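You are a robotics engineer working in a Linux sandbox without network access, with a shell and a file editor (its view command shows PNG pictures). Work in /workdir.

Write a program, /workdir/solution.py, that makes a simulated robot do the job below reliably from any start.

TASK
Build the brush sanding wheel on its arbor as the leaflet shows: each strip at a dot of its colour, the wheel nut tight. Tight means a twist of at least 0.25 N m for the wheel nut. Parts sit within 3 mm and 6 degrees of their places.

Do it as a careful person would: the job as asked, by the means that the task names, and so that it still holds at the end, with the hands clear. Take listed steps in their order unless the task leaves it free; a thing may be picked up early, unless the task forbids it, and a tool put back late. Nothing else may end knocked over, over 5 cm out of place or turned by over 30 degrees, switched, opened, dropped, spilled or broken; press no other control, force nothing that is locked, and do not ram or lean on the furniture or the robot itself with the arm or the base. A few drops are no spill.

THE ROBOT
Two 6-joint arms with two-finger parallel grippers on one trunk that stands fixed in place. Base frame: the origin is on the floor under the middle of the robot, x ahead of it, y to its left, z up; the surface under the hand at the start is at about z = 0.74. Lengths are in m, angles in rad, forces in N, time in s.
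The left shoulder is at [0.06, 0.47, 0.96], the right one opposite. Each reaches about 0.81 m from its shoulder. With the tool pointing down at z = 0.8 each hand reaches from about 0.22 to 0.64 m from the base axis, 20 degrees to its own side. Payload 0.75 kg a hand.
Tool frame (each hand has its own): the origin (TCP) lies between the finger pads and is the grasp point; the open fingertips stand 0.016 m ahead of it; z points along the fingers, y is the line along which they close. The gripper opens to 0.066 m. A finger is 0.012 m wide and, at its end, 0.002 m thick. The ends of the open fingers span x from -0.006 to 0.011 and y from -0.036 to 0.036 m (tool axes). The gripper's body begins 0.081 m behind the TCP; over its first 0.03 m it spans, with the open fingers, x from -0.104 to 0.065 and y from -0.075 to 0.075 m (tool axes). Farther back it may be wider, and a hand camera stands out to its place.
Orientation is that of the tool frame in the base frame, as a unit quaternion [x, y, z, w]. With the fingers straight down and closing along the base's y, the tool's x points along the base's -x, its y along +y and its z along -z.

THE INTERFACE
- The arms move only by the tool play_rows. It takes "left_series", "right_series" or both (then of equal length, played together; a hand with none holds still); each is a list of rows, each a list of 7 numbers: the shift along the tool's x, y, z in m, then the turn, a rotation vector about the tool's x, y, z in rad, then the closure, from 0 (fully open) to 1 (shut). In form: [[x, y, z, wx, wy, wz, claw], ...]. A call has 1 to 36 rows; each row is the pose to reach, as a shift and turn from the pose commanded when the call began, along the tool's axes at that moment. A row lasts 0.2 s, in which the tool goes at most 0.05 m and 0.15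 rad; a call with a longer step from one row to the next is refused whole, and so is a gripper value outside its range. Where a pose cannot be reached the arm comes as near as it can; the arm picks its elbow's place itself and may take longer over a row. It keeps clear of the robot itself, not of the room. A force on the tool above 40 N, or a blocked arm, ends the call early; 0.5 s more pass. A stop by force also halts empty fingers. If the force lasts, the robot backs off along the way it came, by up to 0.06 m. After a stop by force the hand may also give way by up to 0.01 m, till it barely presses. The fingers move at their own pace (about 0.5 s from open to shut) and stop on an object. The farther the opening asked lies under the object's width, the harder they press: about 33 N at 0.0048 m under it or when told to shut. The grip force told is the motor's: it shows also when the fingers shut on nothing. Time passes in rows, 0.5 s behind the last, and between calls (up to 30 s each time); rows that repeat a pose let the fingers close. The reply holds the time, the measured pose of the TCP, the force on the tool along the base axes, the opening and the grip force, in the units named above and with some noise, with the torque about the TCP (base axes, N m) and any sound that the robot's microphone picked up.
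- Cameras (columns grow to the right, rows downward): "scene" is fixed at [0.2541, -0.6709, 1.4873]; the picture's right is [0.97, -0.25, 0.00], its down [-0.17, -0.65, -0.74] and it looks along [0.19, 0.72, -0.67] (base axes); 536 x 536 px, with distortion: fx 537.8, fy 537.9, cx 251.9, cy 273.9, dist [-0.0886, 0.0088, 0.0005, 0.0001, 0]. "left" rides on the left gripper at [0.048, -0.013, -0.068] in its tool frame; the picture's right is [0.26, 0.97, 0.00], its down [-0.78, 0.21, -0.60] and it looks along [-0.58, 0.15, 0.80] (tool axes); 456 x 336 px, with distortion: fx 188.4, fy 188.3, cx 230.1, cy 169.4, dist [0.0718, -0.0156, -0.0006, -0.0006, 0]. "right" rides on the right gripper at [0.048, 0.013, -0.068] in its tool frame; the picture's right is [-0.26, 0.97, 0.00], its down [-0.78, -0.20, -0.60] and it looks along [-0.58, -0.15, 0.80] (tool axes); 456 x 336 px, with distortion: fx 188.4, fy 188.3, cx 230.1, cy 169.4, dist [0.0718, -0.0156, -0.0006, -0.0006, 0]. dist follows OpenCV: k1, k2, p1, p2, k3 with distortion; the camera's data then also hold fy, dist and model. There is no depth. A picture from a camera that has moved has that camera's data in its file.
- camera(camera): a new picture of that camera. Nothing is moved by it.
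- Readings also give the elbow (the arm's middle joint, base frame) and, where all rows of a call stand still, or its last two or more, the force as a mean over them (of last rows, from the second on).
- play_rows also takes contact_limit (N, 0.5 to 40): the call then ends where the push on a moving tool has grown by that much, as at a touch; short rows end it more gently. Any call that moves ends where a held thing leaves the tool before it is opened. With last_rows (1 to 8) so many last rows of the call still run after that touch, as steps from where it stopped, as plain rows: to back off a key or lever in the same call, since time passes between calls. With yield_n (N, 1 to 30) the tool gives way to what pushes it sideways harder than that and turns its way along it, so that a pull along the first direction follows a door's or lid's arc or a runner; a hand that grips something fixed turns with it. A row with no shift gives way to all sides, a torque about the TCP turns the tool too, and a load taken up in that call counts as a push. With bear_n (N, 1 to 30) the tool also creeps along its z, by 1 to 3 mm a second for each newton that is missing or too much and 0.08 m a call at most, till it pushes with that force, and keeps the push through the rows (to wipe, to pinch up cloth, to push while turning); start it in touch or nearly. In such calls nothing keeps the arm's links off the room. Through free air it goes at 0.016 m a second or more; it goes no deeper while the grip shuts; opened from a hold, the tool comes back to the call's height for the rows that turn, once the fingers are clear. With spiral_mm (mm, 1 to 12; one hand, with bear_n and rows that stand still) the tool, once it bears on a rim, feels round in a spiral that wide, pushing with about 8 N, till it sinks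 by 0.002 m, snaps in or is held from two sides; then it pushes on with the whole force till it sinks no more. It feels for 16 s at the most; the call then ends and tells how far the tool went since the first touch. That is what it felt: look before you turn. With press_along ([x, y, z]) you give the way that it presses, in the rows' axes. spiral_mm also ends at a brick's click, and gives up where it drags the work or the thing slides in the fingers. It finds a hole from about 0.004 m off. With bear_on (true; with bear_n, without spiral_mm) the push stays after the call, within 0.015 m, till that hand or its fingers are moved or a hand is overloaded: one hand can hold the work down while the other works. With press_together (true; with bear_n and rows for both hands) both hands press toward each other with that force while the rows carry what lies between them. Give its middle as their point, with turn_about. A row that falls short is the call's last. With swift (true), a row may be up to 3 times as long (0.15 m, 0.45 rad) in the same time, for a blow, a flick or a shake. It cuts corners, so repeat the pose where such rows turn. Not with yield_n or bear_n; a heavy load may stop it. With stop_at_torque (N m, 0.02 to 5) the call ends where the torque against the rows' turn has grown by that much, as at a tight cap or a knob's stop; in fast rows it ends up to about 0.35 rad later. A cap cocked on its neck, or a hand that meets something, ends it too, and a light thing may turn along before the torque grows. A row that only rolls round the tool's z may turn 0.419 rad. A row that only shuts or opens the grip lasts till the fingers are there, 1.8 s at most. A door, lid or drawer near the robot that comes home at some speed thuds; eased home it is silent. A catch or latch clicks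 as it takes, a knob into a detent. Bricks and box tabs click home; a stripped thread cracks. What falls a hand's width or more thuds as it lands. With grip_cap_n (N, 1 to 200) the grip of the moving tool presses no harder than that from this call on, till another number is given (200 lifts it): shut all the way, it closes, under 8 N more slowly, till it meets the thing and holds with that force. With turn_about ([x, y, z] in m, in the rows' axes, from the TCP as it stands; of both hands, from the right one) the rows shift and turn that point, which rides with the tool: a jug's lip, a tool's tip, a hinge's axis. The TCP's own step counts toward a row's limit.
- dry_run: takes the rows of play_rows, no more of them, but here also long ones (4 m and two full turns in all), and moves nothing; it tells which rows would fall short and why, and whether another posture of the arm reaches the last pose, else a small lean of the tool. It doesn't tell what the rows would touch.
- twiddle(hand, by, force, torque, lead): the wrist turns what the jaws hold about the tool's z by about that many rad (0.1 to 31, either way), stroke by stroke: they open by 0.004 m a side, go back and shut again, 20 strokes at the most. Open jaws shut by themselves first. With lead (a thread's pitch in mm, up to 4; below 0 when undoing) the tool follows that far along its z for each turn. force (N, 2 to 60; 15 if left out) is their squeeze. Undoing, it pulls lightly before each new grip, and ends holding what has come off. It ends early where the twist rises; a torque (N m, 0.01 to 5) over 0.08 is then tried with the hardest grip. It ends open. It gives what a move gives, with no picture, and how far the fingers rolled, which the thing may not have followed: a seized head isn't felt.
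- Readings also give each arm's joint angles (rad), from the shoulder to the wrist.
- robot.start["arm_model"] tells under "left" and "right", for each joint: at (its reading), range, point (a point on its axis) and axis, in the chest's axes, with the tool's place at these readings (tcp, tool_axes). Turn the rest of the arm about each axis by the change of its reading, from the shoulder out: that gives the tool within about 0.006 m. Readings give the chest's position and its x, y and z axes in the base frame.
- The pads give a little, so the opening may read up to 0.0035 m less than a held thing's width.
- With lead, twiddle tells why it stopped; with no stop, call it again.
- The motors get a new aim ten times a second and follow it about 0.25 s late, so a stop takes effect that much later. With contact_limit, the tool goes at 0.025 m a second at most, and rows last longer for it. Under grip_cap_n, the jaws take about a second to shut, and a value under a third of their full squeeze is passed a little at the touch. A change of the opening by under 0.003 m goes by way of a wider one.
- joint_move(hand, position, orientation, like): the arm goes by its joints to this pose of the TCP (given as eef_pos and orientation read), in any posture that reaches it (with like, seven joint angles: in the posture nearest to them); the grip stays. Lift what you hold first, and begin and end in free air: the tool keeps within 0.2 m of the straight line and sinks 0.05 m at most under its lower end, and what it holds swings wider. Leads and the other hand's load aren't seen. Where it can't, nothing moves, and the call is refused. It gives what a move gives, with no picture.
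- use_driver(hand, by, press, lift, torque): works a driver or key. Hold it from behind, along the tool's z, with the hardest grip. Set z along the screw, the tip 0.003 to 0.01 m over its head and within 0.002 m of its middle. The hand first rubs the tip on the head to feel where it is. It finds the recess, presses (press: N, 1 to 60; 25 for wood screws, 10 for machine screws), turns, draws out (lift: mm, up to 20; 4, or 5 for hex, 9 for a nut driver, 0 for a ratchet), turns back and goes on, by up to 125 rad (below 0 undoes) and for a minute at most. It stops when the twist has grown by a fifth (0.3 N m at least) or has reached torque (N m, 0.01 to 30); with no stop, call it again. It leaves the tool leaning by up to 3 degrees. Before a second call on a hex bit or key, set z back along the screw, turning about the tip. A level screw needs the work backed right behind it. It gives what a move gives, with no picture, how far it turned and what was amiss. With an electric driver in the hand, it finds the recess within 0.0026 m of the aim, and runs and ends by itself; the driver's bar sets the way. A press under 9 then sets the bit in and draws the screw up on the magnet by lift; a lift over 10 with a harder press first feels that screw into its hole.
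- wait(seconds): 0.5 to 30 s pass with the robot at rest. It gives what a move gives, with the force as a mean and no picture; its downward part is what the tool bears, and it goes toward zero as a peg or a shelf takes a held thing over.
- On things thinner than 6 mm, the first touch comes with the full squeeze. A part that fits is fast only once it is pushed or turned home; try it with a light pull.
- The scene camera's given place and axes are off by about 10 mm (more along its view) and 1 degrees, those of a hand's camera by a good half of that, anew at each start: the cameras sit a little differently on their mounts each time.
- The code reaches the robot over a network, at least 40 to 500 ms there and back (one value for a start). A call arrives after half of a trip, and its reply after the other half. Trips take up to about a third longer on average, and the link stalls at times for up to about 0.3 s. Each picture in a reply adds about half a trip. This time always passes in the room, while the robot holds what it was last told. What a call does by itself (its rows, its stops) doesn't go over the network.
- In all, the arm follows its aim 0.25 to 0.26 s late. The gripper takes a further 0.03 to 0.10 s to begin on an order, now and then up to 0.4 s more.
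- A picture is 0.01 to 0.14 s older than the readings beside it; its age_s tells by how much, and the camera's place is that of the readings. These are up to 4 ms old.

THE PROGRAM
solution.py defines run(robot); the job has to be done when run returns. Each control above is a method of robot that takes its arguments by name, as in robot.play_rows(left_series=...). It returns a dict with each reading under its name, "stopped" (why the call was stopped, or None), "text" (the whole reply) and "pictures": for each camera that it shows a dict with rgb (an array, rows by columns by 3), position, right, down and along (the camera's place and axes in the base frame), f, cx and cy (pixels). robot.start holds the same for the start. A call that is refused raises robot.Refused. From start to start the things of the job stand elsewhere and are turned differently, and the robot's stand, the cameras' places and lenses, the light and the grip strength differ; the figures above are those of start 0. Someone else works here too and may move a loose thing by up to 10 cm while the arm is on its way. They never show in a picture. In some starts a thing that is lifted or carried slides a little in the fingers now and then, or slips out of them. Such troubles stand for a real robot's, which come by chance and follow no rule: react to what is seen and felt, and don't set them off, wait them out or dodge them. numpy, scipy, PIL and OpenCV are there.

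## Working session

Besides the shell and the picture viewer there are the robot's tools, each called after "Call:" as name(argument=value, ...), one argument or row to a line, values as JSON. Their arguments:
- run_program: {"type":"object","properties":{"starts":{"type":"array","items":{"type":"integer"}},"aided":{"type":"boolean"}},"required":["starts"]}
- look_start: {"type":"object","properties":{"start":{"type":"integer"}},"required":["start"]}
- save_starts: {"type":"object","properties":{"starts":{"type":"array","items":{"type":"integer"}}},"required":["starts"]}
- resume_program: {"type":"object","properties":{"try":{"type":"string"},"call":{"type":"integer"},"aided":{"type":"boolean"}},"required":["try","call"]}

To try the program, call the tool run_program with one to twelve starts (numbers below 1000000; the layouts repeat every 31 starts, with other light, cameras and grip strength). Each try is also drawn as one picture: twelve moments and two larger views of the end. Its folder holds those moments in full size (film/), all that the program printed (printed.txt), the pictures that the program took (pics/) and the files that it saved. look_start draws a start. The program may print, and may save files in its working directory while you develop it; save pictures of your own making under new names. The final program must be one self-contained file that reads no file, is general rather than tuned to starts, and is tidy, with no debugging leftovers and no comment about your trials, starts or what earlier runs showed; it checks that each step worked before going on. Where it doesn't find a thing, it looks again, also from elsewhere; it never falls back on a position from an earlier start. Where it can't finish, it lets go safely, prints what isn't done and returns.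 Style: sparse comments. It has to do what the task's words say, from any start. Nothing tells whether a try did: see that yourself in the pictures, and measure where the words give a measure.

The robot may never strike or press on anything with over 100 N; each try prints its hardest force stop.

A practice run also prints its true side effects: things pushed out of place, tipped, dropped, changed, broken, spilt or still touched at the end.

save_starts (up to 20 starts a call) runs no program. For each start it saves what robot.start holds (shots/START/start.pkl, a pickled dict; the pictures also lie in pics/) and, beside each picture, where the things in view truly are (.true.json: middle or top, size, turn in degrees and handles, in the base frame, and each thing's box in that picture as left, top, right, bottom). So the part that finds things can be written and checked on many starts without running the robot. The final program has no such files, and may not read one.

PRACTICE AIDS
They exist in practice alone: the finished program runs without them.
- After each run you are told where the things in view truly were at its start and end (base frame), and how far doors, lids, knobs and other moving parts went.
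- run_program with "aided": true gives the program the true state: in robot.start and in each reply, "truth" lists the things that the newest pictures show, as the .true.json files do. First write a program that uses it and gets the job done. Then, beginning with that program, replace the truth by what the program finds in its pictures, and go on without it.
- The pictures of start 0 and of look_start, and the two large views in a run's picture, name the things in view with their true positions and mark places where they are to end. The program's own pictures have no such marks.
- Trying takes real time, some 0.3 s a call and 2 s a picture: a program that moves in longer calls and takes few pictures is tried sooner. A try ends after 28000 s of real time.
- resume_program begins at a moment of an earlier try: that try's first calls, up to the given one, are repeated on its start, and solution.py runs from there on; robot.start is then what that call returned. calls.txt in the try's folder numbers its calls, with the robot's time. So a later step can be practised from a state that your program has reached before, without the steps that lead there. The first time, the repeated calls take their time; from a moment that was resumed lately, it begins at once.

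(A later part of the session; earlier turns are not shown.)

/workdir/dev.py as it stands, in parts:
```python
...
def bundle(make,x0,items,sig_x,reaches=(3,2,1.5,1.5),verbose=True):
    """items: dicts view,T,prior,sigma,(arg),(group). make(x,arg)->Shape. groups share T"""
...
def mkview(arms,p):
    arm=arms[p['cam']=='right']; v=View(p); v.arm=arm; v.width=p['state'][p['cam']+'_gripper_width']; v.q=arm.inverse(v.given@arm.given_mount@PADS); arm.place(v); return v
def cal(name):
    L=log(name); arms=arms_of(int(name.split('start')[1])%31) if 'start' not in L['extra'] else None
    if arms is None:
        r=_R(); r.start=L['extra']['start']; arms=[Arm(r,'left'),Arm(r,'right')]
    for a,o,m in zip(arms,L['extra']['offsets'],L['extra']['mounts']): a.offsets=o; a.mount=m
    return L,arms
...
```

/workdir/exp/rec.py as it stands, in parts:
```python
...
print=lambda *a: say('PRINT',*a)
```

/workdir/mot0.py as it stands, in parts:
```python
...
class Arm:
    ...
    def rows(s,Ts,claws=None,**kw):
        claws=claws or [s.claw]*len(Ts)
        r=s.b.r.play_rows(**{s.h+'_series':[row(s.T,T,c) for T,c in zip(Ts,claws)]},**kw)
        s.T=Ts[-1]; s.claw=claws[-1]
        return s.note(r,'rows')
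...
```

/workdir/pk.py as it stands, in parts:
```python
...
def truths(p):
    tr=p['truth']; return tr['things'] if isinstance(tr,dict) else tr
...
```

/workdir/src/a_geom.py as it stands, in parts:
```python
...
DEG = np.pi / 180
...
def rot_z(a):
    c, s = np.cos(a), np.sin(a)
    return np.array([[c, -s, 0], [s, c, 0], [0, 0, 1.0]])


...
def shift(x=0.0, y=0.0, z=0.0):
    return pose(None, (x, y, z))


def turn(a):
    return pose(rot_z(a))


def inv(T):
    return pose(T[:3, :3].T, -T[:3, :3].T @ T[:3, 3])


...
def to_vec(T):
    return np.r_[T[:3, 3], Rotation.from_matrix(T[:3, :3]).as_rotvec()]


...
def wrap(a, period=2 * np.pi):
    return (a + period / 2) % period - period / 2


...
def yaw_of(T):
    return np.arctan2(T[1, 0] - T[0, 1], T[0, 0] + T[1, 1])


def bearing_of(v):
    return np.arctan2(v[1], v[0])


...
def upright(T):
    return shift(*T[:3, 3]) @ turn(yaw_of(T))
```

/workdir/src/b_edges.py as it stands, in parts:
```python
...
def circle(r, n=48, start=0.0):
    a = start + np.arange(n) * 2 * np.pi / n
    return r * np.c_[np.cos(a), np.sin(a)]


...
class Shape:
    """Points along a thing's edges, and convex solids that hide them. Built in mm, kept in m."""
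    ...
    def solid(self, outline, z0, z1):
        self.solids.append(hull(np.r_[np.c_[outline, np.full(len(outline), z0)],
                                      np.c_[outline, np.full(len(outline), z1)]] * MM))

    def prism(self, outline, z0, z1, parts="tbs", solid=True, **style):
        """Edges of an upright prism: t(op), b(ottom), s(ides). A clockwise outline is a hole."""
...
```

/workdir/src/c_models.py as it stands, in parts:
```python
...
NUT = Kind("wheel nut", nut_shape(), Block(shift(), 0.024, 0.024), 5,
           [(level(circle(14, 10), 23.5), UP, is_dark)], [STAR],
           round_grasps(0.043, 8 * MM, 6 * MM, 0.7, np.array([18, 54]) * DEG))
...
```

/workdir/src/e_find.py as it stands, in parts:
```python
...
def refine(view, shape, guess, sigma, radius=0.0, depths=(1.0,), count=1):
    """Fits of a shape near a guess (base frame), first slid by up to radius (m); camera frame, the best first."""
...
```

View /workdir/v/a.png

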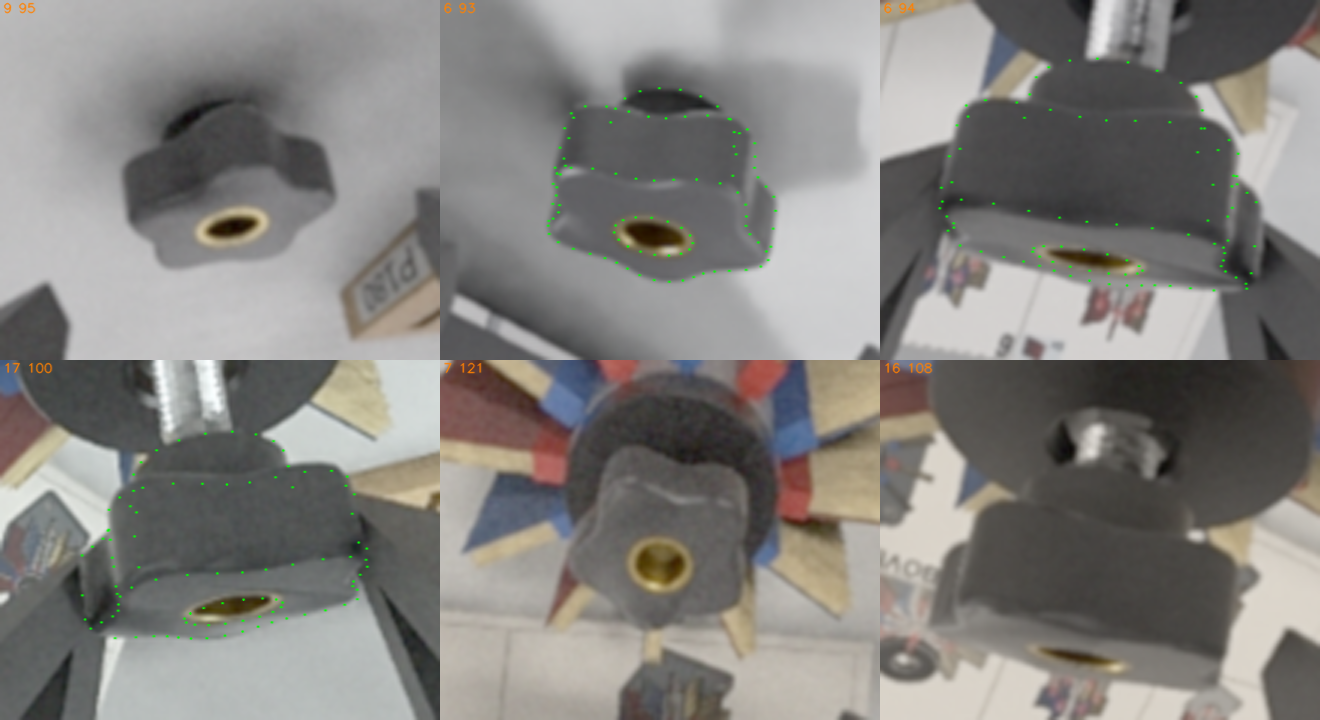

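```bash
cd /workdir && cat > meas14.py <<'E'
from pk import *
def nut(x,arg=None):
    R,a,a2,z0,z1,c,rb,rb2,br,bz=x
    t=np.arange(40)*np.pi/4; star=lambda d:circle(1,40)*(R-d+a*np.cos(t)+a2*np.cos(2*t))[:,None]
    s=Shape(5).prism(star(c),z0,z1,'tb',solid=False,dark=1,smooth=True) if 0 else Shape(5)
    for out,za,zb,parts in ((star(c),z0,z1,'tb'),):
        s.prism(out,za,zb,parts,solid=False,dark=1)
    s.rows[:,12]=1
    s.spacing=3.3; s.prism(star(0),z0+1,z1-1,'s',solid=False,dark=1); s.rows[:,12]=1
    s.spacing=5; s.prism(circle(rb,24),0,z0,'b',solid=False,dark=1); s.spacing=3.6; s.prism(circle(rb2,24),0.5,z0,'s',dark=1)
    s.solid(circle(R-a-c,10,np.pi/5),z0+.3,z1-.3); s.solid(circle(R+a-c-.5,5),z0+.3,z1-.3)
    return s.prism(circle(br,20),z1,bz,'t',solid=False,weight=1.5)
data=[]
for s in (6,7,9,10,12,15,16,17):
    L,arms=cal(f'019_start{s}'); done=set(); plate=L['extra']['plate']; off=plate[:3,3]-[0.525,0.032,0.74]
    for n,k,g,T,sc in L['extra']['fits']:
        p=L['pics'][n]
        if 'nut' not in k or n in done or (s==9 and n>100): continue
        done.add(n); v=mkview(arms,p); t=[t for t in truths(p) if 'nut' in t['name']]
        true=shift(*(t[0]['centre']+off-[0,0,0.012]))@turn(t[0]['yaw']*DEG) if t else None
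        data.append((s,n,p['tag'],v,v.T@g,true))
def best(v,sh,G,sig):
    return max((refine(v,sh,G@turn(a),sig,0.004,count=2)[0] for a in (0,-0.15,0.15,-0.3,0.3)),key=lambda f:f.score)
if __name__=='__main__':
    x0=[21.3,2.7,0,11.1,23.3,0.5,12.5,12.7,7.7,23.9]; x=x0
    sig=[0.003]*3+[0.02,0.02,0.1]
    for it in range(2):
        items=[]
        for s,n,tag,v,G,true in data:
            f=best(v,nut(x),G,sig)
            if f.score>0.5: items.append(dict(view=v,T=f.T,prior=inv(v.T)@upright(v.T@f.T),sigma=[0.001]*3+[0.015,0.015,0.1]))
        x=bundle(nut,x,items,[0.05,0.3,0.3,1,0.5,0.5,1,1,1,0.5],(3,2,1.5,1.5),verbose=it==1)
    for s,n,tag,v,G,true in data:
        f=best(v,nut(x),G,sig); o=best(v,NUT.shape,G,sig); W=v.T@f.T
        print(s,n,tag,'%.2f (old %.2f)'%(f.score,o.score),(to_vec(inv(G)@W)*1000).round(1),None if true is None else ((W[:3,3]-true[:3,3])@rot_z(bearing_of(-v.tool[:3,2]))*1000).round(1),None if true is None else round(wrap(yaw_of(W)-yaw_of(true),72*DEG)/DEG),'%.3f'%v.width)
E
python3 meas14.py
```

```text
3 rms 0.602 [21.2   2.7   0.22 10.77 23.36  0.3  12.8  12.94  8.07 23.71]
2 rms 0.471 [21.21  2.7   0.2  10.85 23.32  0.3  12.8  12.97  8.1  23.74]
1.5 rms 0.39 [21.21  2.7   0.17 10.91 23.21  0.26 12.82 12.95  8.12 23.74]
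1.5 rms 0.374 [21.21  2.7   0.15 10.93 23.18  0.25 12.83 12.92  8.13 23.74]
sd [0.04 0.05 0.05 0.12 0.11 0.07 0.1  0.21 0.04 0.1 ]
6 93 pick 0.86 (old 0.69) [ 0.7  1.6 -2.9 -0.  -1.1  5.5] [ 0.1  3.6 -2.7] 0 0.065
6 94 check_hold 0.63 (old 0.55) [ 0.1  1.5 -0.9  4.   8.6 41.2] [-2.7  0.6 -1. ] 2 0.043
6 95 pick 0.82 (old 0.63) [-0.6  1.9 -1.3 -8.1  6.6 24. ] [-1.5 -1.9 -2.1] 0 0.065
6 96 check_hold 0.55 (old 0.38) [-0.4  1.3 -0.2 -1.2 15.   4.5] [-1.6  0.5 -0.5] 0 0.043
7 100 pick 0.85 (old 0.68) [-1.2  1.5 -0.3 -3.9  4.1  1. ] None None 0.066
7 101 check_hold 0.65 (old 0.45) [  0.1   1.4   0.9  15.4  13.9 -19.8] [-0.3  1.1 -0.5] -2 0.043
9 95 pick 0.84 (old 0.74) [-0.1 -1.4 -0.7 -3.3  7.8 -1.2] None None 0.065
9 99 pick 0.86 (old 0.73) [ -0.   -1.1  -0.3  -1.2   6.6 -10.1] None None 0.065
10 93 pick 0.91 (old 0.79) [-1.7 -1.8 -0.7 -4.5 11.5 14.2] None None 0.066
10 94 check_hold 0.83 (old 0.69) [ -2.    1.1   0.2  -2.1  15.  -23.9] None None 0.042
12 100 pick 0.86 (old 0.80) [  0.3  -2.3  -1.1   5.2   6.6 -15. ] [-0.9 -0.2 -1.2] -1 0.064
12 101 check_hold 0.69 (old 0.58) [-2.3  1.2 -0.2 -6.3 16.9 41.4] [-1.6  0.9 -1. ] 2 0.043
15 109 pick 0.77 (old 0.58) [-3.4 -1.5 -2.3 -7.   8.7  1. ] [ 0.  -2.2 -2.6] 0 0.064
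15 110 check_hold 0.71 (old 0.56) [ -1.6   0.5  -0.7 -14.5   2.5  -9.6] [-0.1 -1.2 -1.8] 0 0.043
16 103 pick 0.79 (old 0.58) [-1.6 -0.   0.7 -3.8  9.8 -9. ] None None 0.065
16 104 check_hold 0.63 (old 0.50) [  0.7  -0.7   0.7  -6.3  15.4 -10.9] None None 0.043
17 99 pick 0.89 (old 0.70) [ 0.5 -2.1 -1.2 -3.3  3.6 -2. ] None None 0.064
17 100 check_hold 0.71 (old 0.56) [-0.  -2.2 -0.6 -6.5 15.9 10.4] [-1.6  0.8 -0.9] 0 0.043
17 101 pick 0.85 (old 0.64) [-0.2  1.3 -1.1 -2.4  5.9 -7.2] None None 0.066
17 102 check_hold 0.68 (old 0.48) [ -1.3   0.5  -0.9   1.1   6.8 -34.1] [-2.5  0.1 -0.6] -1 0.043
```

```bash
cd /workdir && wc -l src/*.py exp/*.py && cat src/a_geom.py src/b_edges.py
```

```text
   118 src/a_geom.py
   232 src/b_edges.py
   226 src/c_models.py
   234 src/d_arm.py
   212 src/e_find.py
   143 src/f_cell.py
   222 src/g_handle.py
   320 src/h_job.py
     9 src/i_run.py
    53 exp/e1.py
    29 exp/e2.py
    16 exp/e3.py
    23 exp/e4.py
    24 exp/e5.py
    24 exp/e6.py
    21 exp/e7.py
    17 exp/e8.py
     2 exp/full.py
   112 exp/rec.py
     5 exp/tail.py
  2042 total
"""Builds the brush sanding wheel: collar, flange, hub, coarse strips, fine strips, flange, nut."""
import contextlib
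import itertools

import cv2
import numpy as np
from scipy.optimize import least_squares, linear_sum_assignment
from scipy.spatial import ConvexHull
from scipy.spatial.transform import Rotation

MM = 0.001
DEG = np.pi / 180
TABLE = 0.74
UP = np.array([0.0, 0.0, 1.0])
cv2.setNumThreads(1)


class Failed(Exception):
    """A step that cannot be finished."""


class Stopped(Failed):
    """A move that ended early."""


class Lost(Failed):
    """A thing that is not where it was taken to be."""


# ---------------------------------------------------------------- frames

def rot_x(a):
    c, s = np.cos(a), np.sin(a)
    return np.array([[1.0, 0, 0], [0, c, -s], [0, s, c]])


def rot_y(a):
    c, s = np.cos(a), np.sin(a)
    return np.array([[c, 0, s], [0, 1.0, 0], [-s, 0, c]])


def rot_z(a):
    c, s = np.cos(a), np.sin(a)
    return np.array([[c, -s, 0], [s, c, 0], [0, 0, 1.0]])


def pose(R=None, p=(0, 0, 0)):
    T = np.eye(4)
    if R is not None:
        T[:3, :3] = R
    T[:3, 3] = p
    return T


def shift(x=0.0, y=0.0, z=0.0):
    return pose(None, (x, y, z))


def turn(a):
    return pose(rot_z(a))


def inv(T):
    return pose(T[:3, :3].T, -T[:3, :3].T @ T[:3, 3])


def apply(T, P):
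    return np.asarray(P) @ T[:3, :3].T + T[:3, 3]


def to_pose(v):
    return pose(cv2.Rodrigues(np.array(v[3:6], float))[0], v[:3])


def to_vec(T):
    return np.r_[T[:3, 3], Rotation.from_matrix(T[:3, :3]).as_rotvec()]


def gap(A, B):
    v = to_vec(inv(A) @ B)
    return np.linalg.norm(v[:3]), np.linalg.norm(v[3:])


def blend(A, B, t):
    return A @ to_pose(to_vec(inv(A) @ B) * t)


def wrap(a, period=2 * np.pi):
    return (a + period / 2) % period - period / 2


def unit(v):
    return v / np.maximum(np.linalg.norm(v, axis=-1, keepdims=True), 1e-12)


def heading(a):
    return np.array([np.cos(a), np.sin(a), 0.0])


def yaw_of(T):
    return np.arctan2(T[1, 0] - T[0, 1], T[0, 0] + T[1, 1])


def bearing_of(v):
    return np.arctan2(v[1], v[0])


def tilt_of(T):
    return np.arccos(np.clip(T[2, 2], -1, 1))


def leaning(toward, lean, roll=0.0):
    """Tool axes with the wrist leaning to the given bearing; at roll 0 the camera is on the low side."""
    return rot_z(toward + np.pi) @ rot_y(np.pi - lean) @ rot_z(roll)


def upright(T):
    return shift(*T[:3, 3]) @ turn(yaw_of(T))
# ---------------------------------------------------------------- pictures and edge fitting

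class View:
    """An undistorted picture with its gradients."""

    def __init__(self, picture):
        self.f = np.array([picture["f"], picture.get("fy", picture["f"])], float)
        self.c = np.array([picture["cx"], picture["cy"]], float)
        K = np.array([[self.f[0], 0, self.c[0]], [0, self.f[1], self.c[1]], [0, 0, 1]])
        raw = np.asarray(picture["rgb"], np.float32)
        h, w = raw.shape[:2]
        dist = np.array(picture.get("dist", np.zeros(5)), float)
        mx, my = cv2.initUndistortRectifyMap(K, dist, None, K, (w, h), cv2.CV_32FC1)
        rgb = cv2.remap(raw, mx, my, cv2.INTER_CUBIC, borderMode=cv2.BORDER_REPLICATE).clip(0, 255)
        self.valid = ((mx > 2) & (mx < w - 3) & (my > 2) & (my < h - 3)).astype(np.float32)
        self.soft = cv2.GaussianBlur(rgb, (0, 0), 0.6)
        self.gx = cv2.Scharr(self.soft, -1, 1, 0, scale=1 / 32)
        self.gy = cv2.Scharr(self.soft, -1, 0, 1, scale=1 / 32)
        few = self.soft[::4, ::4].reshape(-1, 3)
        self.white = few[np.argsort(few.sum(1))[len(few) * 6 // 10:len(few) * 9 // 10]].mean(0) + 1
        axes = np.array([picture["right"], picture["down"], picture["along"]], float).T
        self.given = pose(Rotation.from_matrix(axes).as_matrix(), picture["position"])
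        self.T = self.given
        self.blockers = []

    def project(self, P):
        return P[..., :2] / np.maximum(P[..., 2:], 1e-3) * self.f + self.c

    def pixel(self, P):
        return self.project(apply(inv(self.T), P))

    def on_plane(self, uv, z):
        n = (np.asarray(uv, float) - self.c) / self.f
        d = np.concatenate([n, np.ones_like(n[..., :1])], -1) @ self.T[:3, :3].T
        return self.T[:3, 3] + d * ((z - self.T[2, 3]) / np.minimum(d[..., 2:], -1e-6))

    @staticmethod
    def sample(image, uv):
        uv = np.asarray(uv, np.float32)
        if uv.size == 0:
            return np.zeros(uv.shape[:-1] + image.shape[2:], np.float32)
        grid = uv if uv.ndim == 3 else uv[None]
        out = cv2.remap(image, grid[..., 0], grid[..., 1], cv2.INTER_LINEAR)
        return out if uv.ndim == 3 else out[0]

    def sees(self, P):
        """Which points (camera frame) lie in the picture and behind no blocker."""
        ok = (P[:, 2] > 0.012) & (self.sample(self.valid, self.project(P)) > 0.99)
        for T, solids in self.blockers:
            ok &= ~hidden(apply(inv(T), P), inv(T)[:3, 3], solids, 1.0 * MM)
        return ok

    def free(self):
        """Mask of the pixels that no blocker covers."""
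        h, w = self.valid.shape
        v, u = np.mgrid[1:h:3, 1:w:3]
        rays = np.c_[(np.c_[u.ravel(), v.ravel()] - self.c) / self.f, np.ones(u.size)]
        mask = cv2.erode(self.sees(rays * 0.3).reshape(u.shape).astype(np.float32), np.ones((3, 3)))
        return cv2.resize(mask, (w, h), interpolation=cv2.INTER_NEAREST)


def hull(points):
    return np.unique(ConvexHull(points).equations.round(7), axis=0)


def hidden(P, eye, solids, margin=-0.25 * MM):
    out = np.zeros(len(P), bool)
    for planes in solids:
        at_point = P @ planes[:, :3].T + planes[:, 3] - margin
        slope = planes[:, :3] @ eye + planes[:, 3] - margin - at_point
        t = -at_point / np.where(np.abs(slope) < 1e-12, 1e-12, slope)
        enter = np.where(slope < 0, t, 0).max(1).clip(0, None)
        leave = np.where(slope >= 0, t, 1).min(1).clip(None, 1)
        out |= enter < leave
    return out


def circle(r, n=48, start=0.0):
    a = start + np.arange(n) * 2 * np.pi / n
    return r * np.c_[np.cos(a), np.sin(a)]


def rectangle(x0, x1, y0, y1):
    return np.array([[x0, y0], [x1, y0], [x1, y1], [x0, y1]], float)


class Shape:
    """Points along a thing's edges, and convex solids that hide them. Built in mm, kept in m."""

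    def __init__(self, spacing):
        self.spacing = spacing
        self.rows = np.zeros((0, 16))
        self.solids = []

    def edge(self, a, b, n1, n2, smooth=False, dark=0, weight=1.0, inner=False):
        """smooth: seen only as an outline. dark: darker than what lies behind it. inner: a mark on the second face."""
        a, b = np.array(a, float), np.array(b, float)
        length = np.linalg.norm(b - a)
        n = max(1, int(round(length / self.spacing - 0.01)))
        P = a + (b - a) * ((np.arange(n) + 0.5) / n)[:, None]
        rest = np.r_[(b - a) / length, n1, n2, smooth, dark, weight, inner]
        self.rows = np.r_[self.rows, np.c_[P * MM, np.tile(rest, (n, 1))]]

    def solid(self, outline, z0, z1):
        self.solids.append(hull(np.r_[np.c_[outline, np.full(len(outline), z0)],
                                      np.c_[outline, np.full(len(outline), z1)]] * MM))

    def prism(self, outline, z0, z1, parts="tbs", solid=True, **style):
        """Edges of an upright prism: t(op), b(ottom), s(ides). A clockwise outline is a hole."""
        ahead = np.roll(outline, -1, 0)
        side = unit(np.c_[(ahead - outline)[:, ::-1] * [1, -1], np.zeros(len(outline))])
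        for i, (a, b) in enumerate(zip(outline, ahead)):
            if "t" in parts:
                self.edge([*a, z1], [*b, z1], side[i], UP, **style)
            if "b" in parts:
                self.edge([*a, z0], [*b, z0], side[i], -UP, **style)
            if "s" in parts:
                self.edge([*a, z0], [*a, z1], side[i - 1], side[i], smooth=side[i - 1] @ side[i] > 0.85, **style)
        if solid:
            self.solid(outline, z0, z1)
        return self

    def join(self, other, T=None):
        T = np.eye(4) if T is None else T
        rows = other.rows.copy()
        rows[:, :3] = apply(T, rows[:, :3])
        for k in (3, 6, 9):
            rows[:, k:k + 3] = rows[:, k:k + 3] @ T[:3, :3].T
        self.rows = np.r_[self.rows, rows]
        self.solids = self.solids + [planes @ inv(T) for planes in other.solids]
        return self

    def facing(self, T):
        """The edge points that face the camera with the thing at T (camera frame), and which lie on an outline."""
        r = self.rows
        to_eye = unit(inv(T)[:3, 3] - r[:, :3])
        a, b = (to_eye * r[:, 6:9]).sum(1), (to_eye * r[:, 9:12]).sum(1)
        outline = a * b < 0
        return np.flatnonzero(np.select([r[:, 12] > 0, r[:, 15] > 0], [outline, b > 0.2], np.maximum(a, b) > 0)), outline

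    def visible(self, view, T):
        """Index, pixel, outward normal and darkness of the edge points that are seen."""
        r, (k, outline) = self.rows, self.facing(T)
        k = k[view.sees(apply(T, r[k, :3]))]
        k = k[~hidden(r[k, :3], inv(T)[:3, 3], self.solids)]
        uv = view.project(apply(T, r[k, :3]))
        along = unit(view.project(apply(T, r[k, :3] + 1e-4 * r[k, 3:6])) - uv)
        normal = along[:, ::-1] * [1, -1]
        out = view.project(apply(T, r[k, :3] + 1e-4 * (r[k, 6:9] + r[k, 9:12]))) - uv
        normal *= np.where((out * normal).sum(1) < 0, -1, 1)[:, None]
        return k, uv, normal, r[k, 13] * outline[k]


def contrast(view, uv, normal, dark):
    """Edge strength across the normals at pixels uv (points by places by 2): raw, and relative to the brightness."""
    gx, gy = view.sample(view.gx, uv), view.sample(view.gy, uv)
    nx, ny = normal[:, 0, None, None].astype(np.float32), normal[:, 1, None, None].astype(np.float32)
    across, along = gx * nx + gy * ny, gy * nx - gx * ny
    raw = np.sqrt((across ** 2).sum(2))
    clean = np.maximum(raw - np.sqrt((along ** 2).sum(2)), 0) * (across.sum(2) * dark[:, None] >= 0)
    return raw, clean / (view.sample(view.soft, uv).sum(2) / 3 + 40) * view.sample(view.valid, uv)


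def match_edges(view, uv, normal, dark, reach):
    """Offset along each normal to the nearest clear edge, and how clear it is (0 to 1)."""
    s = np.arange(-reach - 0.5, reach + 0.51, 0.5)
    raw, clear = contrast(view, uv[:, None] + s[:, None] * normal[:, None], normal, dark)
    peak = (raw[:, 1:-1] >= raw[:, :-2]) & (raw[:, 1:-1] > raw[:, 2:])
    clear = np.clip((clear[:, 1:-1] - 0.012) / 0.1, 0, None) * peak
    j = (np.sqrt(np.minimum(clear, 2)) * np.exp(-(s[1:-1] / reach) ** 2)).argmax(1)
    i = np.arange(len(uv))
    a, b, c = raw[i, j], raw[i, j + 1], raw[i, j + 2]
    fine = np.clip(0.5 * (a - c) / np.minimum(a - 2 * b + c, -1e-6), -0.5, 0.5)
    return s[j + 1] + 0.5 * fine, np.minimum(clear[i, j], 1)


def pixel_jacobian(view, T, P, normal):
    C = apply(T, P)
    nf = normal * view.f / C[:, 2:]
    a = np.c_[nf, -(nf * C[:, :2]).sum(1) / C[:, 2]] @ T[:3, :3]
    return np.c_[a, np.cross(P, a)]


class Fit:
    """A thing's pose in the camera frame, with its information matrix and the share of its edges found."""

    def __init__(self, T, info=None, score=0.0, count=0):
        self.T, self.info, self.score, self.count = T, info, score, count


def fit_edges(view, shape, T, prior, sigma, reaches):
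    """Refines T. prior and sigma (6 numbers, thing's axes, or an information matrix) hold it."""
    sigma = np.asarray(sigma, float)
    held = sigma if sigma.ndim == 2 else np.diag(sigma ** -2)
    result = Fit(T, np.zeros((6, 6)))
    for reach in reaches:
        k, uv, normal, dark = shape.visible(view, T)
        if len(k) < 6:
            return result
        offset, clear = match_edges(view, uv, normal, dark, reach)
        P, goal = shape.rows[k, :3], (uv * normal).sum(1) + offset
        weight = clear * shape.rows[k, 14] / max(0.8, 0.4 * reach) ** 2
        limit = max(1.1, 1.1 * reach - 0.6)
        for _ in range(3):
            error = goal - (view.project(apply(T, P)) * normal).sum(1)
            w = weight * np.clip(1 - (error / limit) ** 2, 0, None) ** 2
            J = pixel_jacobian(view, T, P, normal)
            info = (J.T * w) @ J
            T = T @ to_pose(np.linalg.solve(info + held, J.T @ (w * error) + held @ to_vec(inv(T) @ prior)))
        good = (np.abs(error) < 0.9) * np.minimum(3 * clear, 1)
        result = Fit(T, info, np.average(good, weights=shape.rows[k, 14]), len(k))
    return result


def slide(view, shape, T, radius, count, most=120):
    """The best few shifts of the thing across the line of sight within radius pixels, as poses."""
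    k, uv, normal, dark = shape.visible(view, T)
    if len(k) < 10:
        return []
    pick = np.linspace(0, len(k) - 1, min(most, len(k))).astype(int)
    step = max(1.0, radius / 14)
    s = np.arange(-int(radius / step), int(radius / step) + 1) * step
    moves = np.array([(a, b) for a in s for b in s if np.hypot(a, b) <= radius + 1e-6])
    clear = contrast(view, uv[pick, None] + moves, normal[pick], dark[pick])[1]
    score = np.average(np.minimum(clear / 0.1, 1), axis=0, weights=shape.rows[k[pick], 14])
    score = score * (1 - 0.15 * (moves ** 2).sum(1) / max(radius, 1) ** 2)
    depth, best = apply(T, shape.rows[k, :3])[:, 2].mean(), []
    while len(best) < count and score.max() > 0:
        move = moves[score.argmax()]
        score[np.linalg.norm(moves - move, axis=1) < 4] = 0
        best.append(shift(*(move / view.f * depth)) @ T)
    return best
```

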